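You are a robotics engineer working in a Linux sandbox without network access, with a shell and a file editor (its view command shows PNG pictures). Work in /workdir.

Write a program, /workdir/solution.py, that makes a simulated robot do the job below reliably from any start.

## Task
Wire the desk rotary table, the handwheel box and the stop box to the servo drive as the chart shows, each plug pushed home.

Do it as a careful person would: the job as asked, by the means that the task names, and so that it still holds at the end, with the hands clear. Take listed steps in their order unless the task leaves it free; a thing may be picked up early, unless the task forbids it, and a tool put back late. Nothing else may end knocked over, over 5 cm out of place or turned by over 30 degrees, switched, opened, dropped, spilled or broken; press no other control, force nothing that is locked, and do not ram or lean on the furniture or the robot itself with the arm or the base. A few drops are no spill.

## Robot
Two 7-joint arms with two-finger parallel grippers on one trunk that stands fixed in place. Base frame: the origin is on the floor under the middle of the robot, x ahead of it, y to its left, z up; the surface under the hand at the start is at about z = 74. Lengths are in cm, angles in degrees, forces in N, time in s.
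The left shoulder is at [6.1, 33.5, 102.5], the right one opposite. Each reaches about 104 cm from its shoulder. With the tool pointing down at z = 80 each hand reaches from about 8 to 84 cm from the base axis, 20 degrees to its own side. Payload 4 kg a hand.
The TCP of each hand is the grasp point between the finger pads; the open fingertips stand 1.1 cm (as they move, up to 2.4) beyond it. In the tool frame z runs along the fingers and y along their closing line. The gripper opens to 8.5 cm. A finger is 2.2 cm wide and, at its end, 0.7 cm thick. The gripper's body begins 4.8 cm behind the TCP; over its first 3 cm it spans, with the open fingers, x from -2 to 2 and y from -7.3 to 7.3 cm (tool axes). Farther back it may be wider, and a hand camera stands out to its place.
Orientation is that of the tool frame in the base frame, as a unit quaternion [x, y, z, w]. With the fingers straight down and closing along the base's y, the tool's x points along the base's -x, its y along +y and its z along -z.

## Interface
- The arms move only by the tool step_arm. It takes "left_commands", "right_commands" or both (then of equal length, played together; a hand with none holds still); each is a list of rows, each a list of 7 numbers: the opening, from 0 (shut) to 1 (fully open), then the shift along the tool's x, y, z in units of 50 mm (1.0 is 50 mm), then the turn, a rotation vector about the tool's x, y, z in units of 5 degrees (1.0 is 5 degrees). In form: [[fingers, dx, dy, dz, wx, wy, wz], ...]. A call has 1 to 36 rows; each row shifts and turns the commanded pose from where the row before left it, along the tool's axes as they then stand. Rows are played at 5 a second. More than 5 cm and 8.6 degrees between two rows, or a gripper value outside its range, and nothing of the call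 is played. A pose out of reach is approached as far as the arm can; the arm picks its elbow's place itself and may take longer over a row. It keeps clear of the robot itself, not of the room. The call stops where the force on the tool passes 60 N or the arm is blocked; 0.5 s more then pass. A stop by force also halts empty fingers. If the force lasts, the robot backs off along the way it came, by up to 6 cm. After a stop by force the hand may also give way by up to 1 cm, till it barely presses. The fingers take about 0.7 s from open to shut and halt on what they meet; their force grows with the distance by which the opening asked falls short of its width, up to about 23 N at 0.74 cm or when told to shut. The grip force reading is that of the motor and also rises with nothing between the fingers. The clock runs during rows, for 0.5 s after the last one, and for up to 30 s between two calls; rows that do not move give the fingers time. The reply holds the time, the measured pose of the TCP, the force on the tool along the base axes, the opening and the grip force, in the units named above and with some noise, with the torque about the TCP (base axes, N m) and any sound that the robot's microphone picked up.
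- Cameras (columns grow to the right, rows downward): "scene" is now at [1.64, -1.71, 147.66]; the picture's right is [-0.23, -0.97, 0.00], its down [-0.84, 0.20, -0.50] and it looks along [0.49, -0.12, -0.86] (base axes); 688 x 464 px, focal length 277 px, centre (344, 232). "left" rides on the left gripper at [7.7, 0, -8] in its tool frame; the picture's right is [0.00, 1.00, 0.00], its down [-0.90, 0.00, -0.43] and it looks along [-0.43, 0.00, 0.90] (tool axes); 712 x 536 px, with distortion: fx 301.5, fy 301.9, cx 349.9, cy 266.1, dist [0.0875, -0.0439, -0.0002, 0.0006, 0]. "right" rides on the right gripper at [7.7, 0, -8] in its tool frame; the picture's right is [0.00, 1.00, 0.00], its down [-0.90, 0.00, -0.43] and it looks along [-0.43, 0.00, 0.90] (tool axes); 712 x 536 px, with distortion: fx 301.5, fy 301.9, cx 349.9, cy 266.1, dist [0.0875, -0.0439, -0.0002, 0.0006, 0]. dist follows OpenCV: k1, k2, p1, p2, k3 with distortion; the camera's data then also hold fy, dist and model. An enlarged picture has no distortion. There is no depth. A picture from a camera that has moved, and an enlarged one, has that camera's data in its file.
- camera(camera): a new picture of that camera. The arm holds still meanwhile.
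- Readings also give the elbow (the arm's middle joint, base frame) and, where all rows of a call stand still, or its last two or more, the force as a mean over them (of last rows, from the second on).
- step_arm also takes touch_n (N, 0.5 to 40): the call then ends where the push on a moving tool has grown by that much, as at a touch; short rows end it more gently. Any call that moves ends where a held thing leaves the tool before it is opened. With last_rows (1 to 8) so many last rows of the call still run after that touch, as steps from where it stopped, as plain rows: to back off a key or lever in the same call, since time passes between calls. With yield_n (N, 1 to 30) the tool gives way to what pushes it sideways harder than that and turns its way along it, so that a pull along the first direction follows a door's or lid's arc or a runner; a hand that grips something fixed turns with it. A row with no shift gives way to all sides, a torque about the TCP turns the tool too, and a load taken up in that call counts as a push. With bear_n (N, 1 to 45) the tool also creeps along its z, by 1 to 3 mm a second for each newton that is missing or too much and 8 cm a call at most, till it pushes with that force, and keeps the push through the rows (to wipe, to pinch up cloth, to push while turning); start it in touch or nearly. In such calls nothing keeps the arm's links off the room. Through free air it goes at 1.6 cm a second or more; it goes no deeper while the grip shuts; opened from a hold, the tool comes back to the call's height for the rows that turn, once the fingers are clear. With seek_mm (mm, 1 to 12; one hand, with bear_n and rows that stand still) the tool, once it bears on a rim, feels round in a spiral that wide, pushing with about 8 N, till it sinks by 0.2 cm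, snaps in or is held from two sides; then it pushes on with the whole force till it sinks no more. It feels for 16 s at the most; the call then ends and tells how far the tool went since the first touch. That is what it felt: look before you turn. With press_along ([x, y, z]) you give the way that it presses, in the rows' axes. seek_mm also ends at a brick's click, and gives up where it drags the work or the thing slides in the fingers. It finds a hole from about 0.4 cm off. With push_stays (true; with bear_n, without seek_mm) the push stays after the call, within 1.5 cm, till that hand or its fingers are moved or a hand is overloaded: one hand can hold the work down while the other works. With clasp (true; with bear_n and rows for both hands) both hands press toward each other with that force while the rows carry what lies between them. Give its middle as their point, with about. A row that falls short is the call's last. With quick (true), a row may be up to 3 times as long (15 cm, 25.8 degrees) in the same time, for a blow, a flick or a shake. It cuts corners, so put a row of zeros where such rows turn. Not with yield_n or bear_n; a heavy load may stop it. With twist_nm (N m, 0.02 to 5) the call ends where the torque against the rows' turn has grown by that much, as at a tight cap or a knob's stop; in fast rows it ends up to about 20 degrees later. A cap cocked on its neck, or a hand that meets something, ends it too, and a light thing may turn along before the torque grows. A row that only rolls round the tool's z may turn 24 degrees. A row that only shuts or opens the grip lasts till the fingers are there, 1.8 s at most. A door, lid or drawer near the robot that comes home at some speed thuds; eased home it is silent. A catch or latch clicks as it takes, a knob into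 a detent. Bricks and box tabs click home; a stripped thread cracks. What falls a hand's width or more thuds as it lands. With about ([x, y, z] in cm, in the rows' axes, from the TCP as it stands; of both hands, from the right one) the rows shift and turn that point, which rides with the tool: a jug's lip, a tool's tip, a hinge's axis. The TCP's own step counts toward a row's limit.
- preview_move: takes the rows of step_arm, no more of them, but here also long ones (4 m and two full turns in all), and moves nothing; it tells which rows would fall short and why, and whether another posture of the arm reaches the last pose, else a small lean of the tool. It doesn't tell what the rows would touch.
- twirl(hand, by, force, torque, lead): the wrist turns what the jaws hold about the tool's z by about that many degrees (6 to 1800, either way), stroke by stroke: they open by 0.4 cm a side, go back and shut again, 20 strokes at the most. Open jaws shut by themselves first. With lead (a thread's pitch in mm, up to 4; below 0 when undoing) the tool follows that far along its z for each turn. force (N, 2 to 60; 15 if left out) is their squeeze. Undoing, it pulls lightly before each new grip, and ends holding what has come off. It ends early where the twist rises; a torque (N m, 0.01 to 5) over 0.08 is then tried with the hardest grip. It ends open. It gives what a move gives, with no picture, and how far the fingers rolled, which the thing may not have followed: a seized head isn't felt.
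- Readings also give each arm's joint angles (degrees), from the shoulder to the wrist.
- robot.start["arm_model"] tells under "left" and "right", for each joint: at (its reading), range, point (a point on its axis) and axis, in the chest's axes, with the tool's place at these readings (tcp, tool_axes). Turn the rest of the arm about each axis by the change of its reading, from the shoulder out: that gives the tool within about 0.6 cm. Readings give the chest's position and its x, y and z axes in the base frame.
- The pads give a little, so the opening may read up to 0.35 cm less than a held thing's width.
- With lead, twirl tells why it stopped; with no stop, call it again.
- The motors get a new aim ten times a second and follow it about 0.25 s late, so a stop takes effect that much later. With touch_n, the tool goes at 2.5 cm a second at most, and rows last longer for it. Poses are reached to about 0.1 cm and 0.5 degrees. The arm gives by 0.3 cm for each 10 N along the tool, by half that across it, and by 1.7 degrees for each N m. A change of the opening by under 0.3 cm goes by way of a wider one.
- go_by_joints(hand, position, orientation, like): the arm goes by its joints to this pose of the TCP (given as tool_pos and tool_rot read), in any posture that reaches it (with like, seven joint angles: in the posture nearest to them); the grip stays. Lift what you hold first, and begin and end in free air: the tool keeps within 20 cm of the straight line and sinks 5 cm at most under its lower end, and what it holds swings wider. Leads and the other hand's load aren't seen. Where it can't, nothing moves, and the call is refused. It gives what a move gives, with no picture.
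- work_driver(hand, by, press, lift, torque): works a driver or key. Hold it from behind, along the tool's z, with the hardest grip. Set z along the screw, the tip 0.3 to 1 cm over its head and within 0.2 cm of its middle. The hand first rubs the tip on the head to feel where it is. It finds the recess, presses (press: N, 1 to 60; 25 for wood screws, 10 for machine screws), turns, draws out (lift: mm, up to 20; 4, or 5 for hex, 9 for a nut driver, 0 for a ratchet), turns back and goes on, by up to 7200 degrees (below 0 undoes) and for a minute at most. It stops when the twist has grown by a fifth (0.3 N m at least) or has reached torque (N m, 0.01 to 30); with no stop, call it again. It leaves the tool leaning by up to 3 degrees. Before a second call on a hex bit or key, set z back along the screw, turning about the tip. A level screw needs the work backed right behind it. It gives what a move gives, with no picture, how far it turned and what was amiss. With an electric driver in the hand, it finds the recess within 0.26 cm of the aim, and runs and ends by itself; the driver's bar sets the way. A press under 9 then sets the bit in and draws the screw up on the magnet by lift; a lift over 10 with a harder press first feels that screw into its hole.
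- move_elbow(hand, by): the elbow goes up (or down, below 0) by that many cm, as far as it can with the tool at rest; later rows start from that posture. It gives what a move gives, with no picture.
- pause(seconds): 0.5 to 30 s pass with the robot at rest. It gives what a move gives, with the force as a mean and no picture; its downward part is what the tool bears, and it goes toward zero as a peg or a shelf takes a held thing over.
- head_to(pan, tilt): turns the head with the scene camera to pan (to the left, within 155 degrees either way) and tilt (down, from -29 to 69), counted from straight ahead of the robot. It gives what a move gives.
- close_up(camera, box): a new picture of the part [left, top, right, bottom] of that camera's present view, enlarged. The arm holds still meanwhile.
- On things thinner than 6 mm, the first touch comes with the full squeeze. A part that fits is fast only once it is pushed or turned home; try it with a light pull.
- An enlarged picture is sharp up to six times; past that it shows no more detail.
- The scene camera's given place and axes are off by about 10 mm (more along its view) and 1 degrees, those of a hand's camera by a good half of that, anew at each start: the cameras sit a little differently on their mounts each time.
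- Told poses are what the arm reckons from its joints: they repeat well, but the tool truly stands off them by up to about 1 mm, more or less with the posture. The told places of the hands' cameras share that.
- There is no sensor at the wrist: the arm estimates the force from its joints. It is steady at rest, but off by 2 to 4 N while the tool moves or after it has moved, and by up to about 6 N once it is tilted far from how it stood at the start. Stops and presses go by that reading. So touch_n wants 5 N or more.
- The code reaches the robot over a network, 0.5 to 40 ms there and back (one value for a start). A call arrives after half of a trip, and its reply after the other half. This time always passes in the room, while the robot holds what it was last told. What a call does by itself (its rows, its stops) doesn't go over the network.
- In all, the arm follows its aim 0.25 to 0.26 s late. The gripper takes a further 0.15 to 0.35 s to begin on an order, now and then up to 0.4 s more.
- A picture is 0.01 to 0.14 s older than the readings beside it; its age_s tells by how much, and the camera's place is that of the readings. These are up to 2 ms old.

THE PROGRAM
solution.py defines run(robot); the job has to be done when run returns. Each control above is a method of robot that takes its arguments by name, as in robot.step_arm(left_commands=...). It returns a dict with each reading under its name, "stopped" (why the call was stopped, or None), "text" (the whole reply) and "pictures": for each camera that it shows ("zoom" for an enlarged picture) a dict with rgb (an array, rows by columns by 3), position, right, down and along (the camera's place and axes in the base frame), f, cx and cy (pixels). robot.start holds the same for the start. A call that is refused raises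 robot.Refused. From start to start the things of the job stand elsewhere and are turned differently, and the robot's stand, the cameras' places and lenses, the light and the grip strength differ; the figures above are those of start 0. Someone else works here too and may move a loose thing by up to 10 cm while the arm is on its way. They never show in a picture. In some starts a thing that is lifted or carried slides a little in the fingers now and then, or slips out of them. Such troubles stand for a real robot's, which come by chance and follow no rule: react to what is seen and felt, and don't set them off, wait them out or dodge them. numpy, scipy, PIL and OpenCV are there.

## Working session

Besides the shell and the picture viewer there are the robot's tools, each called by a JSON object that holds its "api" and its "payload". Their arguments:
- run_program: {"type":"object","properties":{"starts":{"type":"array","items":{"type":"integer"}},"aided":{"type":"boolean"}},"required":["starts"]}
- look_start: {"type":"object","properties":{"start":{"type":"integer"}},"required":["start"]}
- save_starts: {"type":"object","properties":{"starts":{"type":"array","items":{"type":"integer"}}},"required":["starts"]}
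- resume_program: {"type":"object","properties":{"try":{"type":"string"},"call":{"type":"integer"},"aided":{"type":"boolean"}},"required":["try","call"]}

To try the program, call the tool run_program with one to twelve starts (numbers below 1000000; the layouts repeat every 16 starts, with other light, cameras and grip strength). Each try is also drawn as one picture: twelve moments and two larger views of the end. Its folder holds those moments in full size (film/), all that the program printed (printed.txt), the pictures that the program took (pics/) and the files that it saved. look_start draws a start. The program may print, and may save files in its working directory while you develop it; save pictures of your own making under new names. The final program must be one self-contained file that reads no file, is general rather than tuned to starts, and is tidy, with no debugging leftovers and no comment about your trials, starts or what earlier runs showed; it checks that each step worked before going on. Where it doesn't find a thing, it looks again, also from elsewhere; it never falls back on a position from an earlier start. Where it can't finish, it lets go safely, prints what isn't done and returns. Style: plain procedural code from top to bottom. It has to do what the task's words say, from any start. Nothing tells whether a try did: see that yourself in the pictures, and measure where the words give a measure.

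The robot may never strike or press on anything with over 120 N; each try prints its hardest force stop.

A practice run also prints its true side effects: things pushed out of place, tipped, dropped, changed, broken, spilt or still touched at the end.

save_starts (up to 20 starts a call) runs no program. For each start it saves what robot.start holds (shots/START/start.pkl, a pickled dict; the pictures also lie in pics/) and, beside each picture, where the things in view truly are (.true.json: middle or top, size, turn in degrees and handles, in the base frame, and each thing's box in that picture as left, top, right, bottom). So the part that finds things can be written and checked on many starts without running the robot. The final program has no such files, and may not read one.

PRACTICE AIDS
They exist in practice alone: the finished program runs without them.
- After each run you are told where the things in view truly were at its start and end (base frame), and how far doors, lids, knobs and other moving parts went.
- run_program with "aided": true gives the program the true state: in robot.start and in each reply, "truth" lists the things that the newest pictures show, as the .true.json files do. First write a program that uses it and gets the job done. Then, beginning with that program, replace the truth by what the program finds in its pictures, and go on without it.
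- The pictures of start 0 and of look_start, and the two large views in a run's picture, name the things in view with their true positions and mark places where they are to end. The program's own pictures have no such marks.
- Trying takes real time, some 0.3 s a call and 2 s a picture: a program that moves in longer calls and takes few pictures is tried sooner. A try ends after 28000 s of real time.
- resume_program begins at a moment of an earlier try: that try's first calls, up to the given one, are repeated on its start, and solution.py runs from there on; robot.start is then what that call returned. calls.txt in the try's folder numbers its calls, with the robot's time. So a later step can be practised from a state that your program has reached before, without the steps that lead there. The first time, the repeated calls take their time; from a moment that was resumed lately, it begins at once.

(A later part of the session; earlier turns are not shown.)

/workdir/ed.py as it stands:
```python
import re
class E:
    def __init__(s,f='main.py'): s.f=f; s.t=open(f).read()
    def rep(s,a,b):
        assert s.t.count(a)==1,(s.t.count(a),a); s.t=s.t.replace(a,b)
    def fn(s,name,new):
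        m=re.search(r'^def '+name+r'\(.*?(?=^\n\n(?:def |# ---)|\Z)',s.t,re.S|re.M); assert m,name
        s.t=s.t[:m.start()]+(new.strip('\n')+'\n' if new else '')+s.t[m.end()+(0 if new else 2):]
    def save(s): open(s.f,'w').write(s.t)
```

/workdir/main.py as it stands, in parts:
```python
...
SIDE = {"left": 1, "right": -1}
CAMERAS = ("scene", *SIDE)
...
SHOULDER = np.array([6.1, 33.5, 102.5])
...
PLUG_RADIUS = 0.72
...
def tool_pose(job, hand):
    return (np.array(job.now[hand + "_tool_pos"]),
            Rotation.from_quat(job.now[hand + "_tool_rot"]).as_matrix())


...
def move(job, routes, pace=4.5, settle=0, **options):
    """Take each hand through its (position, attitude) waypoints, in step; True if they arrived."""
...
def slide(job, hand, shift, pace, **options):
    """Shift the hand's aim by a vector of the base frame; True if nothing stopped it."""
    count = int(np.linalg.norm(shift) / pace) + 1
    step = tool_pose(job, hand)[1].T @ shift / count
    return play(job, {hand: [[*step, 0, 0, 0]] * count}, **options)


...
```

```bash
cd /workdir && python3 - <<'E'
from ed import E
e=E()
e.rep('''    if not move(job, {hand: [(grip.position - 1.5 * fingers, grip.attitude)]}, pace=0.5, touch_n=12):
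        return None
    slide(job, hand, 1.55 * fingers, 0.25, touch_n=7)
    if (grip.position - tool_pose(job, hand)[0]) @ fingers > thing.radius:
        return None
''','''    is_close = move(job, {hand: [(grip.position - 1.5 * fingers, grip.attitude)]}, pace=0.5, touch_n=12)
    if is_close:
        slide(job, hand, 1.55 * fingers, 0.25, touch_n=7)
    if not is_close or (grip.position - tool_pose(job, hand)[0]) @ fingers > thing.radius:
        job.blocked.append(thing)
        return None
''')
e.rep('''    The bite is how far the fingertips reach past the thing's axis.
    """
    is_plug = thing.radius == PLUG_RADIUS
''','''    The bite is how far the fingertips reach past the thing's axis. A place where the fingers have
    come down on something else is shunned.
    """
    is_plug = thing.radius == PLUG_RADIUS
    blockings = sum(other.colour == thing.colour and np.linalg.norm(other.place - thing.place) < 1.5
                    for other in job.blocked)
''')
e.rep('''        cost += 0.02 * abs(position[1] - SIDE[hand] * SHOULDER[1])
''','''        cost += 40 * blockings + 0.02 * abs(position[1] - SIDE[hand] * SHOULDER[1])
''')
e.rep("tried=[], failures=[], cost_limit=40)","tried=[], failures=[], blocked=[], cost_limit=40)")
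e.save()
E
diff main_v12.py main.py; python3 -c "import main" && cp main.py main_v13.py && cp main.py solution.py; awk 'length>120' main.py | wc -l
```

```text
839c839,840
<     The bite is how far the fingertips reach past the thing's axis.
---
>     The bite is how far the fingertips reach past the thing's axis. A place where the fingers have
>     come down on something else is shunned.
841a843,844
>     blockings = sum(other.colour == thing.colour and np.linalg.norm(other.place - thing.place) < 1.5
>                     for other in job.blocked)
856c859
<         cost += 0.02 * abs(position[1] - SIDE[hand] * SHOULDER[1])
---
>         cost += 40 * blockings + 0.02 * abs(position[1] - SIDE[hand] * SHOULDER[1])
950,953c953,957
<     if not move(job, {hand: [(grip.position - 1.5 * fingers, grip.attitude)]}, pace=0.5, touch_n=12):
<         return None
<     slide(job, hand, 1.55 * fingers, 0.25, touch_n=7)
<     if (grip.position - tool_pose(job, hand)[0]) @ fingers > thing.radius:
---
>     is_close = move(job, {hand: [(grip.position - 1.5 * fingers, grip.attitude)]}, pace=0.5, touch_n=12)
>     if is_close:
>         slide(job, hand, 1.55 * fingers, 0.25, touch_n=7)
>     if not is_close or (grip.position - tool_pose(job, hand)[0]) @ fingers > thing.radius:
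>         job.blocked.append(thing)
1432c1436
<         chart_order=[], overview=None, tried=[], failures=[], cost_limit=40)
---
>         chart_order=[], overview=None, tried=[], failures=[], blocked=[], cost_limit=40)
0
```

{"api": "run_program", "payload": {"starts": [808011]}}

```text
start 808011: the program ran to its end; ended at 437 s after 283 calls; force stops 0; side effects: none; picture: runs/056_start808011/film.png
truly, at the start (base frame, cm): orange lead middle [43.3, -15.7, 74.3]; orange plug middle [43.1, 6.4, 74.8], turned 89.0 degrees; orange plug middle [44.5, -37.7, 74.7], turned 1.0 degrees; green lead middle [38.6, 10.4, 74.5]; green plug middle [33.6, 31.6, 74.7], turned 16.0 degrees; green plug middle [47.5, -9.6, 74.8], turned 114.0 degrees; blue lead middle [44.5, -2.3, 74.4]; blue plug middle [44.8, 19.7, 74.7], turned 1.0 degrees; blue plug middle [46.1, -24.3, 74.7], turned 7.0 degrees; yellow lead middle [28.1, -7.9, 74.3]; yellow plug middle [30.9, 14.1, 74.7], turned -8.0 degrees; yellow plug middle [25.4, -30.0, 74.7], turned -8.0 degrees; wiring chart middle [69.2, -6.3, 91.4], turned -92.0 degrees
truly, at the end (base frame, cm): orange lead middle [37.1, 8.5, 76.5]; orange plug middle [47.7, 20.1, 78.1], turned 174.0 degrees; orange plug middle [47.7, -3.0, 78.2], turned -74.0 degrees; green lead middle [36.1, 8.6, 76.0]; green plug middle [47.7, 13.9, 78.2], turned 138.0 degrees; green plug middle [47.7, 3.0, 78.2], turned 56.0 degrees; blue lead middle [36.1, -19.8, 75.8]; blue plug middle [47.7, -15.0, 78.2], turned 151.0 degrees; blue plug middle [47.7, -25.5, 78.2], turned -8.0 degrees; yellow lead middle [37.9, -22.3, 76.4]; yellow plug middle [47.7, -9.0, 78.2], turned 150.0 degrees; yellow plug middle [47.7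, -35.7, 78.2], turned -50.0 degrees; magnet rotor middle [31.5, 55.0, 76.1], turned -90.0 degrees; new disc middle [39.5, -71.0, 76.2], turned -90.0 degrees; disc carrier middle [39.5, -71.0, 75.1], turned -90.0 degrees; cracked disc middle [29.5, -79.0, 74.8], turned -90.0 degrees
All plugs are home.
```

```bash
cd /workdir && cat > pat.py <<'E'
import glob,re,sys
for d in sorted(sum([glob.glob(f'runs/{r}_*') for r in sys.argv[1:]],[])):
    k=''.join({'step_arm':'.','camera':'C','close_up':'z'}.get(l.split()[3],'?') for l in open(d+'/calls.txt') if l.strip()[:1].isdigit())
    print(d[5:],len(k),'blocked at',[m.end()-3 for m in re.finditer(r'C\.+C\.{2,3}zz',k)],'early',[m.end()-3 for m in re.finditer(r'C\.zz',k)])
E
python3 pat.py 056
```

```text
056_start808011 283 blocked at [] early []
```

View /workdir/runs/056_start808011/film.png

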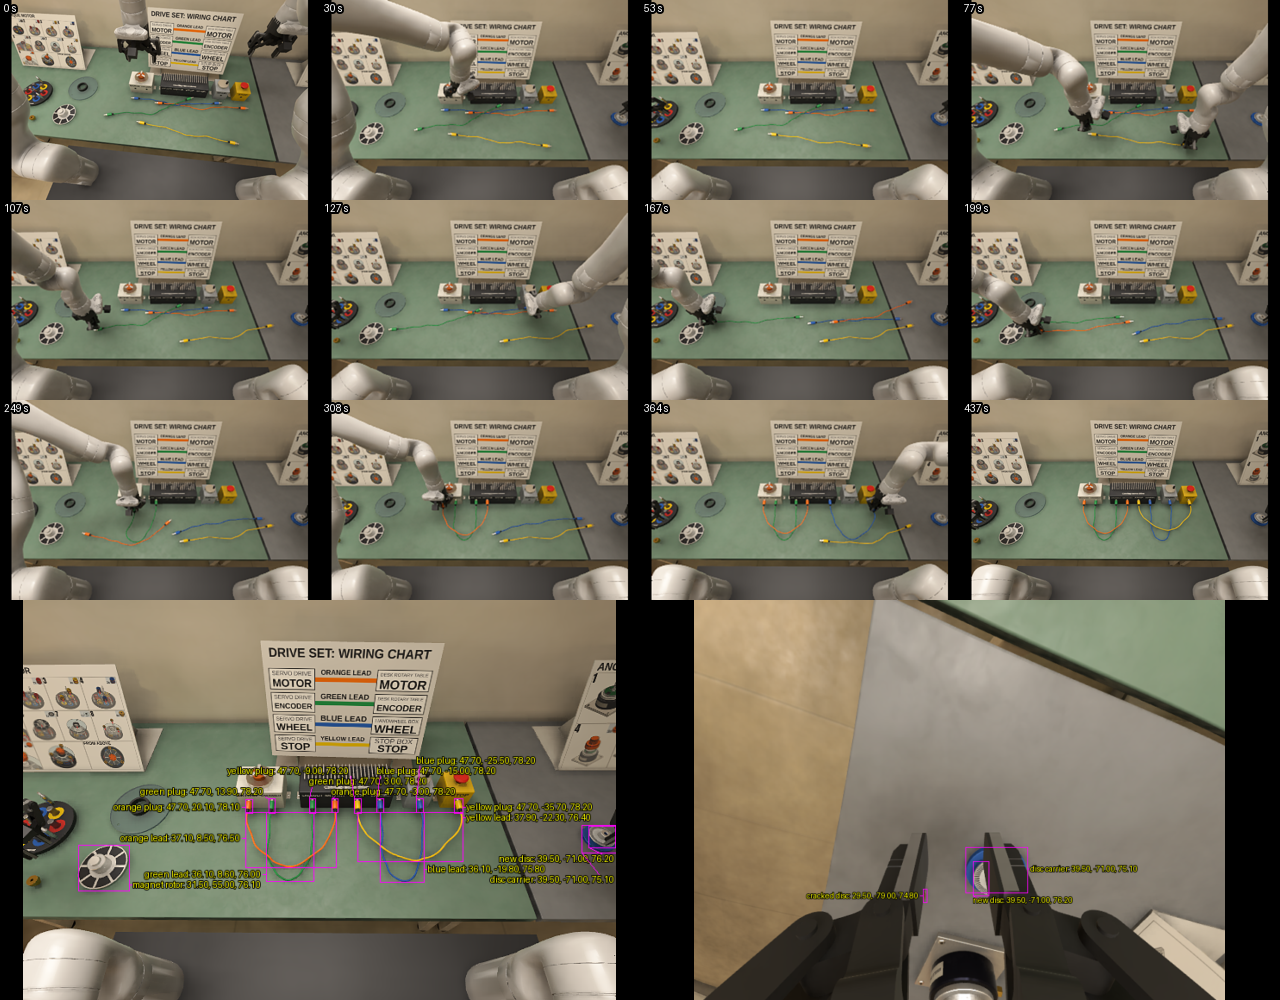

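{"api": "resume_program", "payload": {"try": "053_start808011", "call": 176}}

```text
start 808011: the program crashed; ended at 287 s after 0 calls; force stops 0; side effects: none; picture: runs/057_start808011/film.png
truly, at the start (base frame, cm): orange lead middle [43.3, -15.7, 74.3]; orange plug middle [43.1, 6.4, 74.8], turned 89.0 degrees; orange plug middle [44.5, -37.7, 74.7], turned 1.0 degrees; green lead middle [38.6, 10.4, 74.5]; green plug middle [33.6, 31.6, 74.7], turned 16.0 degrees; green plug middle [47.5, -9.6, 74.8], turned 114.0 degrees; blue lead middle [44.5, -2.3, 74.4]; blue plug middle [44.8, 19.7, 74.7], turned 1.0 degrees; blue plug middle [46.1, -24.3, 74.7], turned 7.0 degrees; yellow lead middle [28.1, -7.9, 74.3]; yellow plug middle [30.9, 14.1, 74.7], turned -8.0 degrees; yellow plug middle [25.4, -30.0, 74.7], turned -8.0 degrees; wiring chart middle [69.2, -6.3, 91.4], turned -92.0 degrees
truly, at the end (base frame, cm): orange lead middle [26.3, 18.6, 74.3]; orange plug middle [30.7, 40.1, 74.7], turned -10.0 degrees; orange plug middle [24.8, -3.3, 74.8], turned 177.0 degrees; green lead middle [36.9, 29.2, 74.3]; green plug middle [37.4, 51.2, 74.8], turned 173.0 degrees; green plug middle [39.8, 7.4, 74.7], turned 5.0 degrees; blue lead middle [38.6, -35.7, 74.3]; blue plug middle [41.9, -13.8, 74.8], turned 170.0 degrees; blue plug middle [37.5, -57.9, 74.7], turned -3.0 degrees; yellow lead middle [27.5, -32.8, 74.3]; yellow plug middle [27.8, -10.8, 74.7], turned 2.0 degrees; yellow plug middle [29.6, -54.7, 74.7], turned 7.0 degrees; magnet rotor middle [31.5, 55.0, 76.1], turned -90.0 degrees; new disc middle [39.5, -71.0, 76.2], turned -90.0 degrees; disc carrier middle [39.5, -71.0, 75.1], turned -90.0 degrees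; motor stator middle [42.5, 76.0, 77.6], turned -90.0 degrees
Traceback (most recent call last):
  File "solution.py", line 1444, in run
    job = new_job(robot)
  File "solution.py", line 1433, in new_job
    gain={camera: exposure_gain(robot.start["pictures"][camera]) for camera in CAMERAS},
                                ~~~~~~~~~~~~~~~~~~~~~~~^^^^^^^^
KeyError: 'scene'
```

```bash
cd /workdir && python3 pat.py 057
```

```text
057_start808011 176 blocked at [] early [103]
```

```bash
cd /workdir && cp main.py solution.py && cat >> solution.py <<'E'

_run = run
def run(robot):
    robot.start["pictures"] = {c: robot.camera(camera=c)["pictures"][c] for c in CAMERAS}
    ns, pu = next_step, pick_up
    def next_(job, plan):
        r = ns(job, plan); print(job.now['clock'], r and r[1], r and round(r[0])); return r
    def pick_(job, g):
        r = pu(job, g); print('   pick', g.hand, g.thing.colour, g.thing.radius, g.thing.place.round(1), r is not None, 'blocked', len(job.blocked)); return r
    ns.__globals__.update(next_step=next_, pick_up=pick_)
    _run(robot)
E
```

```text
(no output)
```

{"api": "resume_program", "payload": {"try": "053_start808011", "call": 176}}

```text
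start 808011: the program ran to its end; ended at 611 s after 231 calls; force stops 0; side effects: none; picture: runs/058_start808011/film.png
truly, at the start (base frame, cm): orange lead middle [43.3, -15.7, 74.3]; orange plug middle [43.1, 6.4, 74.8], turned 89.0 degrees; orange plug middle [44.5, -37.7, 74.7], turned 1.0 degrees; green lead middle [38.6, 10.4, 74.5]; green plug middle [33.6, 31.6, 74.7], turned 16.0 degrees; green plug middle [47.5, -9.6, 74.8], turned 114.0 degrees; blue lead middle [44.5, -2.3, 74.4]; blue plug middle [44.8, 19.7, 74.7], turned 1.0 degrees; blue plug middle [46.1, -24.3, 74.7], turned 7.0 degrees; yellow lead middle [28.1, -7.9, 74.3]; yellow plug middle [30.9, 14.1, 74.7], turned -8.0 degrees; yellow plug middle [25.4, -30.0, 74.7], turned -8.0 degrees; wiring chart middle [69.2, -6.3, 91.4], turned -92.0 degrees
truly, at the end (base frame, cm): orange lead middle [37.1, 8.5, 76.5]; orange plug middle [47.7, 20.1, 78.2], turned 175.0 degrees; orange plug middle [47.7, -3.0, 78.1], turned 7.0 degrees; green lead middle [36.1, 8.3, 76.0]; green plug middle [47.7, 13.9, 78.2], turned 159.0 degrees; green plug middle [47.7, 3.0, 78.2], turned 25.0 degrees; blue lead middle [36.0, -20.2, 76.0]; blue plug middle [47.7, -15.0, 78.2], turned 115.0 degrees; blue plug middle [47.7, -25.5, 78.2], turned 17.0 degrees; yellow lead middle [37.8, -22.3, 76.7]; yellow plug middle [47.7, -9.0, 78.2], turned 114.0 degrees; yellow plug middle [47.7, -35.7, 78.2], turned 12.0 degrees; magnet rotor middle [31.5, 55.0, 76.1], turned -90.0 degrees; new disc middle [39.5, -71.0, 76.2], turned -90.0 degrees; disc carrier middle [39.5, -71.0, 75.1], turned -90.0 degrees; cracked disc middle [29.5, -79.0, 74.8], turned -90.0 degrees
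322.4 ('green', 'wire') 1
   pick right green 0.72 [39.9  7.6 74.7] True blocked 0
   pick left green 0.72 [37.6 51.1 74.7] False blocked 1
356.0 ('green', 'free') 65
   pick left green 0.25 [36.8 46.7 74.7] True blocked 1
375.1 ('green', 'wire') 26
   pick right green 0.72 [40.6  4.4 74.7] True blocked 1
   pick left green 0.72 [36.9 46.6 74.7] True blocked 1
437.5 ('orange', 'wire') 1
   pick right orange 0.72 [25.  -3.2 74.7] True blocked 1
   pick left orange 0.72 [30.9 40.1 74.7] True blocked 1
495.6 ('blue', 'wire') 1
   pick left blue 0.72 [ 42.  -13.9  74.7] True blocked 1
   pick right blue 0.72 [ 37.7 -58.   74.7] True blocked 1
555.7 ('yellow', 'wire') 1
   pick left yellow 0.72 [ 27.6 -10.8  74.7] True blocked 1
   pick right yellow 0.72 [ 29.6 -54.8  74.7] True blocked 1
All plugs are home.
```

```bash
cd /workdir && cp main.py solution.py
```

```text
(no output)
```

```bash
cd /workdir && cmp main.py solution.py && python3 - <<'E'
import glob
used={int(d.split('start')[1]) for d in glob.glob('runs/*_start*')}|{int(d.split('/')[1]) for d in glob.glob('shots/*') if d.split('/')[1].isdigit()}
new=[104000,176001,248002,312003,376004,440005,504006,568007,632008,696009,760010,824011,888012,952013,64014,128015]
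print([n%16 for n in new],[n for n in new if n in used])
E
```

```text
[0, 1, 2, 3, 4, 5, 6, 7, 8, 9, 10, 11, 12, 13, 14, 15] []
```

{"api": "run_program", "payload": {"starts": [104000,176001,248002,312003,376004,440005,504006,568007]}}

```text
start 104000: the program ran to its end; ended at 462 s after 289 calls; force stops 0; side effects: none; picture: runs/059_start104000/film.png
truly, at the start (base frame, cm): orange lead middle [43.0, -11.6, 74.3]; orange plug middle [46.2, 10.4, 74.7], turned -9.0 degrees; orange plug middle [41.6, -33.7, 74.7], turned 1.0 degrees; green lead middle [40.3, -1.5, 74.3]; green plug middle [45.2, 20.2, 74.7], turned -13.0 degrees; green plug middle [35.7, -23.2, 74.7], turned -13.0 degrees; blue lead middle [39.1, -18.7, 74.3]; blue plug middle [39.8, 3.5, 74.7], turned 77.0 degrees; blue plug middle [38.9, -40.9, 74.7], turned 2.0 degrees; yellow lead middle [27.9, -21.8, 74.3]; yellow plug middle [29.9, 0.4, 74.7], turned -5.0 degrees; yellow plug middle [26.1, -43.9, 74.7], turned -5.0 degrees; wiring chart middle [70.5, -7.4, 91.4], turned -80.0 degrees
truly, at the end (base frame, cm): orange lead middle [37.1, 3.5, 76.6]; orange plug middle [47.7, 15.1, 78.2], turned -82.0 degrees; orange plug middle [47.7, -8.0, 78.2], turned -43.0 degrees; green lead middle [36.1, 3.3, 76.0]; green plug middle [47.7, 8.9, 78.2], turned -97.0 degrees; green plug middle [47.7, -2.0, 78.2], turned 82.0 degrees; blue lead middle [36.0, -25.1, 76.1]; blue plug middle [47.7, -20.0, 78.2], turned -114.0 degrees; blue plug middle [47.7, -30.5, 78.2], turned 108.0 degrees; yellow lead middle [37.8, -27.3, 76.8]; yellow plug middle [47.7, -14.0, 78.2], turned -38.0 degrees; yellow plug middle [47.7, -40.7, 78.2], turned 141.0 degrees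; magnet rotor middle [31.5, 50.0, 76.1], turned -90.0 degrees; motor stator middle [42.5, 71.0, 77.6], turned -90.0 degrees; new disc middle [39.5, -76.0, 76.2], turned -90.0 degrees; disc carrier middle [39.5, -76.0, 75.1], turned -90.0 degrees
All plugs are home.

start 176001: the program ran to its end; ended at 407 s after 262 calls; force stops 0; side effects: none; picture: runs/059_start176001/film.png
truly, at the start (base frame, cm): orange lead middle [60.0, 14.1, 74.3]; orange plug middle [61.8, 36.2, 74.7], turned -5.0 degrees; orange plug middle [58.6, -8.1, 74.7], turned -5.0 degrees; green lead middle [53.0, 14.3, 74.3]; green plug middle [53.5, 36.5, 74.7], turned -2.0 degrees; green plug middle [53.7, -7.9, 74.7], turned 4.0 degrees; blue lead middle [49.3, -11.0, 74.3]; blue plug middle [46.3, 11.0, 74.7], turned 8.0 degrees; blue plug middle [52.6, -32.9, 74.7], turned 8.0 degrees; yellow lead middle [50.2, 1.7, 74.3]; yellow plug middle [48.4, 23.8, 74.7], turned 3.0 degrees; yellow plug middle [52.5, -20.5, 74.7], turned 5.0 degrees; wiring chart middle [83.5, -0.6, 91.4], turned -90.0 degrees
truly, at the end (base frame, cm): orange lead middle [52.1, 18.4, 76.6]; orange plug middle [62.7, 30.1, 78.2], turned -93.0 degrees; orange plug middle [62.7, 7.0, 78.2], turned -62.0 degrees; green lead middle [51.0, 18.4, 76.0]; green plug middle [62.7, 23.9, 78.2], turned 147.0 degrees; green plug middle [62.7, 13.0, 78.2], turned 87.0 degrees; blue lead middle [51.0, -10.2, 76.1]; blue plug middle [62.7, -5.0, 78.2], turned 113.0 degrees; blue plug middle [62.7, -15.5, 78.2], turned 9.0 degrees; yellow lead middle [53.0, -12.4, 76.0]; yellow plug middle [62.7, 1.0, 78.2], turned 144.0 degrees; yellow plug middle [62.7, -25.7, 78.2], turned -15.0 degrees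; magnet rotor middle [46.5, 65.0, 76.1], turned -90.0 degrees; cracked disc middle [44.5, -69.0, 74.8], turned -90.0 degrees; new disc middle [54.5, -61.0, 76.2], turned -90.0 degrees; disc carrier middle [54.5, -61.0, 75.1], turned -90.0 degrees
All plugs are home.

start 248002: the program ran to its end; ended at 403 s after 263 calls; force stops 0; side effects: none; picture: runs/059_start248002/film.png
truly, at the start (base frame, cm): orange lead middle [48.3, -10.9, 74.4]; orange plug middle [46.8, 11.2, 74.8], turned 96.0 degrees; orange plug middle [49.0, -33.1, 74.7], turned 2.0 degrees; green lead middle [47.2, 0.4, 74.3]; green plug middle [49.2, 22.5, 74.7], turned -5.0 degrees; green plug middle [45.4, -21.7, 74.7], turned -6.0 degrees; blue lead middle [37.4, -12.4, 74.3]; blue plug middle [38.2, 9.7, 74.7], turned -2.0 degrees; blue plug middle [37.0, -34.6, 74.7], turned -2.0 degrees; yellow lead middle [30.0, -16.2, 74.3]; yellow plug middle [29.1, 6.0, 74.7], turned 2.0 degrees; yellow plug middle [31.2, -38.4, 74.7], turned 2.0 degrees; wiring chart middle [73.6, 1.5, 91.4], turned -85.0 degrees
truly, at the end (base frame, cm): orange lead middle [42.1, 8.5, 76.5]; orange plug middle [52.7, 20.1, 78.2], turned 86.0 degrees; orange plug middle [52.7, -3.0, 78.2], turned 164.0 degrees; green lead middle [41.1, 8.4, 76.0]; green plug middle [52.7, 13.9, 78.2], turned -90.0 degrees; green plug middle [52.7, 3.0, 78.2], turned -31.0 degrees; blue lead middle [41.1, -20.1, 76.0]; blue plug middle [52.7, -15.0, 78.2], turned 169.0 degrees; blue plug middle [52.7, -25.5, 78.2], turned 107.0 degrees; yellow lead middle [42.8, -22.3, 76.7]; yellow plug middle [52.7, -9.0, 78.2], turned 93.0 degrees; yellow plug middle [52.7, -35.7, 78.1], turned -13.0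 degrees; magnet rotor middle [36.5, 55.0, 76.1], turned -90.0 degrees; new disc middle [44.5, -71.0, 76.2], turned -90.0 degrees; disc carrier middle [44.5, -71.0, 75.1], turned -90.0 degrees; cracked disc middle [34.5, -79.0, 74.8], turned -90.0 degrees
All plugs are home.

start 312003: the program ran to its end; ended at 432 s after 285 calls; force stops 0; side effects: none; picture: runs/059_start312003/film.png
truly, at the start (base frame, cm): orange lead middle [44.7, -1.4, 74.6]; orange plug middle [47.5, 20.6, 74.7], turned 4.0 degrees; orange plug middle [41.5, -23.3, 74.7], turned -6.0 degrees; green lead middle [47.4, 6.5, 74.3]; green plug middle [50.5, 28.3, 74.7], turned -6.0 degrees; green plug middle [45.4, -15.5, 74.7], turned -4.0 degrees; blue lead middle [44.2, 5.6, 74.4]; blue plug middle [38.3, 27.0, 74.7], turned 15.0 degrees; blue plug middle [50.2, -15.7, 74.7], turned 14.0 degrees; yellow lead middle [29.9, -5.8, 74.3]; yellow plug middle [30.5, 16.4, 74.7], turned -2.0 degrees; yellow plug middle [29.5, -27.9, 74.7], turned -2.0 degrees; wiring chart middle [76.1, -4.1, 91.4], turned -88.0 degrees
truly, at the end (base frame, cm): orange lead middle [42.1, 18.5, 76.5]; orange plug middle [52.7, 30.1, 78.2], turned 135.0 degrees; orange plug middle [52.7, 7.0, 78.2], turned -91.0 degrees; green lead middle [41.0, 18.3, 76.0]; green plug middle [52.7, 23.9, 78.2], turned -168.0 degrees; green plug middle [52.7, 13.0, 78.2], turned 29.0 degrees; blue lead middle [41.1, -10.2, 76.0]; blue plug middle [52.7, -5.0, 78.2], turned -151.0 degrees; blue plug middle [52.7, -15.5, 78.2], turned -34.0 degrees; yellow lead middle [42.8, -12.3, 76.7]; yellow plug middle [52.7, 1.0, 78.2], turned 158.0 degrees; yellow plug middle [52.7, -25.7, 78.2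], turned 47.0 degrees; magnet rotor middle [36.5, 65.0, 76.1], turned -90.0 degrees; cracked disc middle [34.5, -69.0, 74.8], turned -90.0 degrees; new disc middle [44.5, -61.0, 76.2], turned -90.0 degrees; disc carrier middle [44.5, -61.0, 75.1], turned -90.0 degrees
All plugs are home.

start 376004: the program ran to its end; ended at 435 s after 285 calls; force stops 0; side effects: none; picture: runs/059_start376004/film.png
truly, at the start (base frame, cm): orange lead middle [52.8, -8.7, 74.3]; orange plug middle [54.1, 13.2, 74.7], turned 10.0 degrees; orange plug middle [49.1, -30.5, 74.7], turned -10.0 degrees; green lead middle [51.3, 8.3, 74.3]; green plug middle [54.3, 30.3, 74.7], turned -6.0 degrees; green plug middle [46.2, -13.2, 74.7], turned -21.0 degrees; blue lead middle [42.6, -3.4, 74.3]; blue plug middle [41.4, 18.8, 74.7], turned 3.0 degrees; blue plug middle [44.1, -25.5, 74.7], turned 3.0 degrees; yellow lead middle [33.4, -6.5, 74.3]; yellow plug middle [33.3, 15.7, 74.7], turned 0.0 degrees; yellow plug middle [33.7, -28.7, 74.7], turned 0.0 degrees; wiring chart middle [80.4, -13.9, 91.4], turned -98.0 degrees
truly, at the end (base frame, cm): orange lead middle [47.1, 8.5, 76.5]; orange plug middle [57.7, 20.1, 78.2], turned 142.0 degrees; orange plug middle [57.7, -3.0, 78.2], turned -16.0 degrees; green lead middle [46.0, 8.4, 76.0]; green plug middle [57.7, 13.9, 78.2], turned 128.0 degrees; green plug middle [57.7, 3.0, 78.2], turned 63.0 degrees; blue lead middle [46.0, -20.1, 76.0]; blue plug middle [57.7, -15.0, 78.2], turned 101.0 degrees; blue plug middle [57.7, -25.5, 78.2], turned -62.0 degrees; yellow lead middle [47.8, -22.3, 76.7]; yellow plug middle [57.7, -9.0, 78.2], turned -157.0 degrees; yellow plug middle [57.7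, -35.7, 78.2], turned 110.0 degrees; magnet rotor middle [41.5, 55.0, 76.1], turned -90.0 degrees; cracked disc middle [39.5, -79.0, 74.8], turned -90.0 degrees; new disc middle [49.5, -71.0, 76.2], turned -90.0 degrees; disc carrier middle [49.5, -71.0, 75.1], turned -90.0 degrees
All plugs are home.

start 440005: the program ran to its end; ended at 470 s after 307 calls; force stops 0; side effects: none; picture: runs/059_start440005/film.png
truly, at the start (base frame, cm): orange lead middle [60.9, 5.1, 74.3]; orange plug middle [60.6, 27.3, 74.7], turned 1.0 degrees; orange plug middle [61.4, -17.1, 74.7], turned 1.0 degrees; green lead middle [52.9, 6.9, 74.3]; green plug middle [49.9, 28.7, 74.7], turned 10.0 degrees; green plug middle [57.0, -14.9, 74.7], turned 11.0 degrees; blue lead middle [46.7, -16.2, 74.3]; blue plug middle [46.5, 6.0, 74.7], turned 1.0 degrees; blue plug middle [47.2, -38.4, 74.7], turned 1.0 degrees; yellow lead middle [50.4, -2.7, 74.3]; yellow plug middle [48.0, 19.2, 74.7], turned 0.0 degrees; yellow plug middle [55.4, -24.2, 74.7], turned 11.0 degrees
truly, at the end (base frame, cm): orange lead middle [52.5, 8.6, 76.3]; orange plug middle [62.7, 20.1, 78.2], turned -85.0 degrees; orange plug middle [62.7, -3.0, 78.2], turned -91.0 degrees; green lead middle [51.0, 8.4, 76.2]; green plug middle [62.7, 13.9, 78.2], turned -166.0 degrees; green plug middle [62.7, 3.0, 78.2], turned -77.0 degrees; blue lead middle [51.0, -20.2, 76.0]; blue plug middle [62.7, -15.0, 78.2], turned 93.0 degrees; blue plug middle [62.7, -25.5, 78.2], turned -22.0 degrees; yellow lead middle [52.8, -22.3, 76.7]; yellow plug middle [62.7, -9.0, 78.2], turned 101.0 degrees; yellow plug middle [62.7, -35.7, 78.2], turned 61.0 degrees; magnet rotor middle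 [46.5, 55.0, 76.1], turned -90.0 degrees; cracked disc middle [44.5, -79.0, 74.8], turned -90.0 degrees; new disc middle [54.5, -71.0, 76.2], turned -90.0 degrees; disc carrier middle [54.5, -71.0, 75.1], turned -90.0 degrees
All plugs are home.

start 504006: the program ran to its end; ended at 440 s after 285 calls; force stops 0; side effects: none; picture: runs/059_start504006/film.png
truly, at the start (base frame, cm): orange lead middle [43.4, -15.7, 74.3]; orange plug middle [44.5, 6.5, 74.7], turned -3.0 degrees; orange plug middle [42.5, -37.9, 74.7], turned -3.0 degrees; green lead middle [36.3, -5.5, 74.3]; green plug middle [32.9, 16.4, 74.7], turned 9.0 degrees; green plug middle [39.9, -27.2, 74.7], turned 7.0 degrees; blue lead middle [33.7, -13.3, 74.4]; blue plug middle [35.7, 8.5, 74.7], turned 7.0 degrees; blue plug middle [35.1, -34.9, 74.7], turned 17.0 degrees; yellow lead middle [26.9, -24.4, 74.3]; yellow plug middle [29.7, -2.4, 74.7], turned -8.0 degrees; yellow plug middle [24.3, -46.4, 74.7], turned -8.0 degrees; wiring chart middle [74.2, -7.7, 91.4], turned -93.0 degrees
truly, at the end (base frame, cm): orange lead middle [37.1, 3.5, 76.6]; orange plug middle [47.7, 15.1, 78.2], turned 147.0 degrees; orange plug middle [47.7, -8.0, 78.2], turned -70.0 degrees; green lead middle [36.0, 3.3, 76.1]; green plug middle [47.7, 8.9, 78.2], turned 89.0 degrees; green plug middle [47.7, -2.0, 78.2], turned 51.0 degrees; blue lead middle [36.1, -25.1, 76.0]; blue plug middle [47.7, -20.0, 78.2], turned -93.0 degrees; blue plug middle [47.7, -30.5, 78.2], turned -32.0 degrees; yellow lead middle [37.8, -27.3, 76.8]; yellow plug middle [47.7, -14.0, 78.2], turned 104.0 degrees; yellow plug middle [47.7, -40.7, 78.2], turned -137.0 degrees; magnet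 rotor middle [31.5, 50.0, 76.1], turned -90.0 degrees; motor stator middle [42.5, 71.0, 77.6], turned -90.0 degrees; new disc middle [39.5, -76.0, 76.2], turned -90.0 degrees; disc carrier middle [39.5, -76.0, 75.1], turned -90.0 degrees
All plugs are home.

start 568007: the program ran to its end; ended at 397 s after 262 calls; force stops 0; side effects: none; picture: runs/059_start568007/film.png
truly, at the start (base frame, cm): orange lead middle [44.6, 20.8, 74.3]; orange plug middle [46.7, 42.9, 74.7], turned -5.0 degrees; orange plug middle [42.8, -1.3, 74.7], turned -5.0 degrees; green lead middle [38.6, 21.4, 74.3]; green plug middle [41.7, 43.4, 74.7], turned -8.0 degrees; green plug middle [35.8, -0.6, 74.7], turned -8.0 degrees; blue lead middle [44.9, 4.2, 74.3]; blue plug middle [43.1, 26.3, 74.8], turned 94.0 degrees; blue plug middle [45.4, -18.0, 74.7], turned 1.0 degrees; yellow lead middle [30.4, -2.0, 74.3]; yellow plug middle [25.1, 19.6, 74.7], turned 14.0 degrees; yellow plug middle [36.0, -23.4, 74.7], turned 14.0 degrees; wiring chart middle [73.3, 9.4, 91.4], turned -95.0 degrees
truly, at the end (base frame, cm): orange lead middle [37.1, 23.5, 76.5]; orange plug middle [47.7, 35.1, 78.2], turned -150.0 degrees; orange plug middle [47.7, 12.0, 78.2], turned 12.0 degrees; green lead middle [36.0, 23.3, 76.0]; green plug middle [47.7, 28.9, 78.2], turned -153.0 degrees; green plug middle [47.7, 18.0, 78.2], turned 31.0 degrees; blue lead middle [36.0, -5.1, 76.0]; blue plug middle [47.7, 0.0, 78.2], turned -169.0 degrees; blue plug middle [47.7, -10.5, 78.2], turned 41.0 degrees; yellow lead middle [37.8, -7.3, 76.7]; yellow plug middle [47.7, 6.0, 78.2], turned 160.0 degrees; yellow plug middle [47.7, -20.7, 78.2], turned -40.0 degrees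; cracked disc middle [29.5, -64.0, 74.8], turned -90.0 degrees; new disc middle [39.5, -56.0, 76.2], turned -90.0 degrees; magnet rotor middle [31.5, 70.0, 76.1], turned -90.0 degrees; disc carrier middle [39.5, -56.0, 75.1], turned -90.0 degrees
All plugs are home.
```

{"api": "run_program", "payload": {"starts": [632008,696009,760010,824011,888012,952013,64014,128015]}}

```text
start 632008: the program ran to its end; ended at 473 s after 299 calls; force stops 0; side effects: none; picture: runs/060_start632008/film.png
truly, at the start (base frame, cm): orange lead middle [51.8, -4.3, 74.3]; orange plug middle [51.8, 17.9, 74.7], turned 0.0 degrees; orange plug middle [52.1, -26.5, 74.7], turned 0.0 degrees; green lead middle [40.6, 3.4, 74.6]; green plug middle [46.4, 24.4, 74.7], turned -12.0 degrees; green plug middle [40.0, -18.1, 74.7], turned 16.0 degrees; blue lead middle [44.0, -7.1, 74.3]; blue plug middle [42.1, 14.6, 74.7], turned 104.0 degrees; blue plug middle [42.0, -29.2, 74.7], turned -9.0 degrees; yellow lead middle [37.4, -11.8, 74.3]; yellow plug middle [40.2, 10.3, 74.7], turned -44.0 degrees; yellow plug middle [34.8, -33.8, 74.7], turned -8.0 degrees; wiring chart middle [78.0, -1.1, 91.4], turned -94.0 degrees
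truly, at the end (base frame, cm): orange lead middle [47.1, 8.5, 76.5]; orange plug middle [57.7, 20.1, 78.2], turned -160.0 degrees; orange plug middle [57.7, -3.0, 78.2], turned 48.0 degrees; green lead middle [46.0, 8.3, 76.0]; green plug middle [57.7, 13.9, 78.2], turned 165.0 degrees; green plug middle [57.7, 3.0, 78.2], turned 7.0 degrees; blue lead middle [46.0, -20.2, 76.1]; blue plug middle [57.7, -15.0, 78.2], turned 100.0 degrees; blue plug middle [57.7, -25.5, 78.2], turned -12.0 degrees; yellow lead middle [48.0, -22.3, 76.0]; yellow plug middle [57.7, -9.0, 78.2], turned 136.0 degrees; yellow plug middle [57.7, -35.7, 78.2], turned 65.0 degrees; magnet rotor middle [41.5, 55.0, 76.1], turned -90.0 degrees; cracked disc middle [39.5, -79.0, 74.8], turned -90.0 degrees; new disc middle [49.5, -71.0, 76.2], turned -90.0 degrees; disc carrier middle [49.5, -71.0, 75.1], turned -90.0 degrees
All plugs are home.

start 696009: the program ran to its end; ended at 417 s after 262 calls; force stops 0; side effects: none; picture: runs/060_start696009/film.png
truly, at the start (base frame, cm): orange lead middle [49.0, 4.6, 74.3]; orange plug middle [48.0, 26.7, 74.7], turned -1.0 degrees; orange plug middle [50.1, -17.5, 74.7], turned -1.0 degrees; green lead middle [45.6, -4.1, 74.5]; green plug middle [50.6, 17.5, 74.7], turned -9.0 degrees; green plug middle [40.5, -25.7, 74.7], turned 165.0 degrees; blue lead middle [34.6, 3.0, 74.3]; blue plug middle [32.9, 25.1, 74.7], turned 4.0 degrees; blue plug middle [36.6, -19.1, 74.7], turned 5.0 degrees; yellow lead middle [40.2, -16.0, 74.3]; yellow plug middle [36.4, 5.8, 74.7], turned 4.0 degrees; yellow plug middle [45.6, -37.5, 74.7], turned 13.0 degrees; wiring chart middle [76.9, 8.9, 91.4], turned -92.0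 degrees
truly, at the end (base frame, cm): orange lead middle [42.2, 13.4, 76.4]; orange plug middle [52.7, 25.1, 78.2], turned -106.0 degrees; orange plug middle [52.7, 2.0, 78.2], turned -88.0 degrees; green lead middle [41.1, 13.1, 76.0]; green plug middle [52.7, 18.9, 78.2], turned 101.0 degrees; green plug middle [52.7, 8.0, 78.2], turned -25.0 degrees; blue lead middle [41.0, -15.2, 76.1]; blue plug middle [52.7, -10.0, 78.1], turned -168.0 degrees; blue plug middle [52.7, -20.5, 78.2], turned 7.0 degrees; yellow lead middle [43.0, -17.3, 76.0]; yellow plug middle [52.7, -4.0, 78.2], turned 148.0 degrees; yellow plug middle [52.7, -30.7, 78.2], turned 38.0 degrees; magnet rotor middle [36.5, 60.0, 76.1], turned -90.0 degrees; new disc middle [44.5, -66.0, 76.2], turned -90.0 degrees; cracked disc middle [34.5, -74.0, 74.8], turned -90.0 degrees; disc carrier middle [44.5, -66.0, 75.1], turned -90.0 degrees
All plugs are home.

start 760010: the program ran to its end; ended at 470 s after 296 calls; force stops 0; side effects: none; picture: runs/060_start760010/film.png
truly, at the start (base frame, cm): orange lead middle [45.7, 3.7, 74.3]; orange plug middle [46.6, 25.8, 74.8], turned 85.0 degrees; orange plug middle [44.8, -18.5, 74.7], turned -3.0 degrees; green lead middle [47.8, 22.6, 74.3]; green plug middle [54.5, 43.8, 74.7], turned -19.0 degrees; green plug middle [41.2, 1.3, 74.7], turned -19.0 degrees; blue lead middle [35.7, 13.9, 74.3]; blue plug middle [33.5, 35.9, 74.7], turned 6.0 degrees; blue plug middle [38.2, -8.2, 74.7], turned 6.0 degrees; yellow lead middle [31.4, -3.6, 74.3]; yellow plug middle [32.3, 18.5, 74.7], turned -3.0 degrees; yellow plug middle [30.7, -25.8, 74.7], turned -3.0 degrees; wiring chart middle [75.2, 19.2, 91.4],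 turned -83.0 degrees
truly, at the end (base frame, cm): orange lead middle [42.1, 23.5, 76.5]; orange plug middle [52.7, 35.1, 78.2], turned -144.0 degrees; orange plug middle [52.7, 12.0, 78.2], turned 70.0 degrees; green lead middle [41.1, 23.4, 76.0]; green plug middle [52.7, 28.9, 78.2], turned -92.0 degrees; green plug middle [52.7, 18.0, 78.2], turned 149.0 degrees; blue lead middle [41.0, -5.1, 76.1]; blue plug middle [52.7, 0.0, 78.2], turned -148.0 degrees; blue plug middle [52.7, -10.5, 78.2], turned -166.0 degrees; yellow lead middle [42.8, -7.3, 76.9]; yellow plug middle [52.7, 6.0, 78.2], turned -108.0 degrees; yellow plug middle [52.6, -20.7, 78.3], turned -169.0 degrees; cracked disc middle [34.5, -64.0, 74.8], turned -90.0 degrees; magnet rotor middle [36.5, 70.0, 76.1], turned -90.0 degrees; new disc middle [44.5, -56.0, 76.2], turned -90.0 degrees; disc carrier middle [44.5, -56.0, 75.1], turned -90.0 degrees
All plugs are home.

start 824011: the program ran to its end; ended at 545 s after 343 calls; force stops 0; side effects: none; picture: runs/060_start824011/film.png
truly, at the start (base frame, cm): orange lead middle [43.3, -15.7, 74.3]; orange plug middle [43.1, 6.4, 74.8], turned 89.0 degrees; orange plug middle [44.5, -37.7, 74.7], turned 1.0 degrees; green lead middle [38.6, 10.4, 74.5]; green plug middle [33.6, 31.6, 74.7], turned 16.0 degrees; green plug middle [47.5, -9.6, 74.8], turned 114.0 degrees; blue lead middle [44.5, -2.3, 74.4]; blue plug middle [44.8, 19.7, 74.7], turned 1.0 degrees; blue plug middle [46.1, -24.3, 74.7], turned 7.0 degrees; yellow lead middle [28.1, -7.9, 74.3]; yellow plug middle [30.9, 14.1, 74.7], turned -8.0 degrees; yellow plug middle [25.4, -30.0, 74.7], turned -8.0 degrees; wiring chart middle [69.2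, -6.3, 91.4], turned -92.0 degrees
truly, at the end (base frame, cm): orange lead middle [37.4, 8.5, 76.8]; orange plug middle [47.7, 20.1, 78.2], turned -92.0 degrees; orange plug middle [47.7, -3.0, 78.2], turned -87.0 degrees; green lead middle [36.0, 8.6, 76.2]; green plug middle [47.7, 13.9, 78.2], turned 180.0 degrees; green plug middle [47.7, 3.0, 78.2], turned 87.0 degrees; blue lead middle [36.1, -20.1, 75.9]; blue plug middle [47.7, -15.0, 78.2], turned -90.0 degrees; blue plug middle [47.7, -25.5, 78.2], turned -89.0 degrees; yellow lead middle [37.8, -22.3, 76.7]; yellow plug middle [47.7, -9.0, 78.2], turned 85.0 degrees; yellow plug middle [47.7, -35.7, 78.2], turned -122.0 degrees; magnet rotor middle [31.5, 55.0, 76.1], turned -90.0 degrees; new disc middle [39.5, -71.0, 76.2], turned -90.0 degrees; disc carrier middle [39.5, -71.0, 75.1], turned -90.0 degrees; cracked disc middle [29.5, -79.0, 74.8], turned -90.0 degrees
All plugs are home.

start 888012: the program ran to its end; ended at 117 s after 72 calls; force stops 0; side effects: none; picture: runs/060_start888012/film.png
truly, at the start (base frame, cm): orange lead middle [49.7, -6.5, 74.3]; orange plug middle [50.0, 15.7, 74.7], turned -1.0 degrees; orange plug middle [49.8, -28.7, 74.7], turned -1.0 degrees; green lead middle [45.7, 3.4, 74.3]; green plug middle [46.1, 25.6, 74.7], turned -1.0 degrees; green plug middle [45.6, -18.8, 74.7], turned -1.0 degrees; blue lead middle [39.4, -23.1, 74.3]; blue plug middle [38.5, -1.0, 74.7], turned 2.0 degrees; blue plug middle [40.7, -45.3, 74.7], turned 2.0 degrees; yellow lead middle [31.7, -4.0, 74.3]; yellow plug middle [33.4, 18.1, 74.7], turned -5.0 degrees; yellow plug middle [30.2, -26.1, 74.7], turned -5.0 degrees; wiring chart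 middle [79.7, -14.7, 91.4], turned -93.0 degrees; new disc middle [44.5, -76.0, 76.2], turned -90.0 degrees
truly, at the end (base frame, cm): orange lead middle [49.7, -6.5, 74.3]; orange plug middle [50.0, 15.7, 74.7], turned -1.0 degrees; orange plug middle [49.8, -28.7, 74.7], turned -1.0 degrees; green lead middle [45.7, 3.4, 74.3]; green plug middle [46.1, 25.6, 74.7], turned -1.0 degrees; green plug middle [45.6, -18.8, 74.7], turned -1.0 degrees; blue lead middle [39.4, -23.1, 74.3]; blue plug middle [38.5, -1.0, 74.7], turned 2.0 degrees; blue plug middle [40.7, -45.3, 74.7], turned 2.0 degrees; yellow lead middle [31.7, -4.0, 74.3]; yellow plug middle [33.4, 18.1, 74.7], turned -5.0 degrees; yellow plug middle [30.2, -26.1, 74.7], turned -5.0 degrees; magnet rotor middle [36.5, 50.0, 76.1], turned -90.0 degrees; motor stator middle [47.5, 71.0, 77.6], turned -90.0 degrees; new disc middle [44.5, -76.0, 76.2], turned -90.0 degrees; disc carrier middle [44.5, -76.0, 75.1], turned -90.0 degrees
Not done: the sockets were not all found, so nothing is wired.

start 952013: the program ran to its end; ended at 476 s after 289 calls; force stops 0; side effects: none; picture: runs/060_start952013/film.png
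truly, at the start (base frame, cm): orange lead middle [40.7, -12.1, 74.6]; orange plug middle [43.1, 9.9, 74.7], turned -4.0 degrees; orange plug middle [40.6, -34.3, 74.7], turned -176.0 degrees; green lead middle [38.3, -6.5, 74.4]; green plug middle [36.9, 14.8, 74.7], turned -13.0 degrees; green plug middle [46.1, -27.0, 74.7], turned -161.0 degrees; blue lead middle [29.6, -20.8, 74.3]; blue plug middle [30.0, 1.4, 74.7], turned -1.0 degrees; blue plug middle [29.5, -43.0, 74.7], turned -1.0 degrees; yellow lead middle [25.4, -20.1, 74.3]; yellow plug middle [26.9, 2.0, 74.7], turned -4.0 degrees; yellow plug middle [24.2, -42.3, 74.7], turned -4.0 degrees; wiring chart middle [70.4, -18.0, 91.4], turned -94.0 degrees
truly, at the end (base frame, cm): orange lead middle [37.1, 3.5, 76.4]; orange plug middle [47.7, 15.1, 78.2], turned -59.0 degrees; orange plug middle [47.7, -8.0, 78.2], turned 44.0 degrees; green lead middle [36.1, 3.4, 75.9]; green plug middle [47.7, 8.9, 78.2], turned -89.0 degrees; green plug middle [47.7, -2.0, 78.2], turned -88.0 degrees; blue lead middle [36.1, -25.1, 76.0]; blue plug middle [47.7, -20.0, 78.2], turned 125.0 degrees; blue plug middle [47.7, -30.5, 78.2], turned 64.0 degrees; yellow lead middle [37.8, -27.3, 76.7]; yellow plug middle [47.7, -14.0, 78.2], turned -153.0 degrees; yellow plug middle [47.7, -40.7, 78.2], turned -27.0 degrees; magnet rotor middle [31.5, 50.0, 76.1], turned -90.0 degrees; motor stator middle [42.5, 71.0, 77.6], turned -90.0 degrees; new disc middle [39.5, -76.0, 76.2], turned -90.0 degrees; disc carrier middle [39.5, -76.0, 75.1], turned -90.0 degrees
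All plugs are home.

start 64014: the program ran to its end; ended at 452 s after 285 calls; force stops 0; side effects: none; picture: runs/060_start64014/film.png
truly, at the start (base frame, cm): orange lead middle [59.6, 3.2, 74.3]; orange plug middle [59.6, 25.4, 74.7], turned 0.0 degrees; orange plug middle [59.9, -19.0, 74.7], turned 0.0 degrees; green lead middle [50.1, 9.8, 74.3]; green plug middle [50.0, 32.0, 74.7], turned 0.0 degrees; green plug middle [50.5, -12.4, 74.7], turned 0.0 degrees; blue lead middle [47.7, -5.8, 74.3]; blue plug middle [45.4, 16.2, 74.7], turned 6.0 degrees; blue plug middle [50.3, -27.9, 74.7], turned 6.0 degrees; yellow lead middle [55.7, 12.4, 74.3]; yellow plug middle [55.6, 34.6, 74.7], turned 0.0 degrees; yellow plug middle [56.0, -9.8, 74.7], turned 0.0 degrees
truly, at the end (base frame, cm): orange lead middle [52.1, 18.5, 76.6]; orange plug middle [62.7, 30.1, 78.2], turned -179.0 degrees; orange plug middle [62.7, 7.0, 78.2], turned 84.0 degrees; green lead middle [51.0, 18.4, 76.1]; green plug middle [62.7, 23.9, 78.2], turned -97.0 degrees; green plug middle [62.7, 13.0, 78.2], turned 88.0 degrees; blue lead middle [51.0, -10.1, 76.1]; blue plug middle [62.7, -5.0, 78.2], turned -120.0 degrees; blue plug middle [62.7, -15.5, 78.2], turned 83.0 degrees; yellow lead middle [53.0, -12.3, 76.1]; yellow plug middle [62.7, 1.0, 78.2], turned -93.0 degrees; yellow plug middle [62.7, -25.7, 78.2], turned -84.0 degrees; magnet rotor middle [46.5, 65.0, 76.1], turned -90.0 degrees; cracked disc middle [44.5, -69.0, 74.8], turned -90.0 degrees; new disc middle [54.5, -61.0, 76.2], turned -90.0 degrees; disc carrier middle [54.5, -61.0, 75.1], turned -90.0 degrees
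All plugs are home.

start 128015: the program ran to its end; ended at 477 s after 289 calls; force stops 0; side effects: none; picture: runs/060_start128015/film.png
truly, at the start (base frame, cm): orange lead middle [59.1, 3.0, 74.3]; orange plug middle [57.4, 25.2, 74.7], turned 4.0 degrees; orange plug middle [61.1, -19.1, 74.7], turned 4.0 degrees; green lead middle [53.4, 10.9, 74.3]; green plug middle [49.8, 32.8, 74.7], turned 9.0 degrees; green plug middle [57.4, -11.0, 74.7], turned 9.0 degrees; blue lead middle [46.3, -5.4, 74.3]; blue plug middle [42.4, 16.5, 74.7], turned 12.0 degrees; blue plug middle [48.3, -27.5, 74.7], turned 1.0 degrees; yellow lead middle [47.9, 7.0, 74.3]; yellow plug middle [44.6, 28.9, 74.7], turned 8.0 degrees; yellow plug middle [50.9, -14.9, 74.7], turned 0.0 degrees; motor cover middle [64.0, 66.5, 75.0], turned -70.0 degrees; wiring chart middle [86.2, 9.7, 91.4], turned -80.0 degrees; magnet rotor middle [46.5, 70.0, 76.1], turned -90.0 degrees
truly, at the end (base frame, cm): orange lead middle [52.1, 23.5, 76.6]; orange plug middle [62.7, 35.1, 78.2], turned 133.0 degrees; orange plug middle [62.7, 12.0, 78.2], turned 87.0 degrees; green lead middle [51.0, 23.4, 76.1]; green plug middle [62.7, 28.9, 78.2], turned -166.0 degrees; green plug middle [62.7, 18.0, 78.2], turned 88.0 degrees; blue lead middle [51.0, -5.1, 76.2]; blue plug middle [62.7, 0.0, 78.2], turned -52.0 degrees; blue plug middle [62.7, -10.5, 78.2], turned 44.0 degrees; yellow lead middle [53.0, -7.3, 76.0]; yellow plug middle [62.7, 6.0, 78.2], turned 133.0 degrees; yellow plug middle [62.7, -20.7, 78.2], turned 102.0 degrees; cracked disc middle [44.5, -64.0, 74.8], turned -90.0 degrees; magnet rotor middle [46.5, 70.0, 76.1], turned -90.0 degrees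; new disc middle [54.5, -56.0, 76.2], turned -90.0 degrees; disc carrier middle [54.5, -56.0, 75.1], turned -90.0 degrees
All plugs are home.
```

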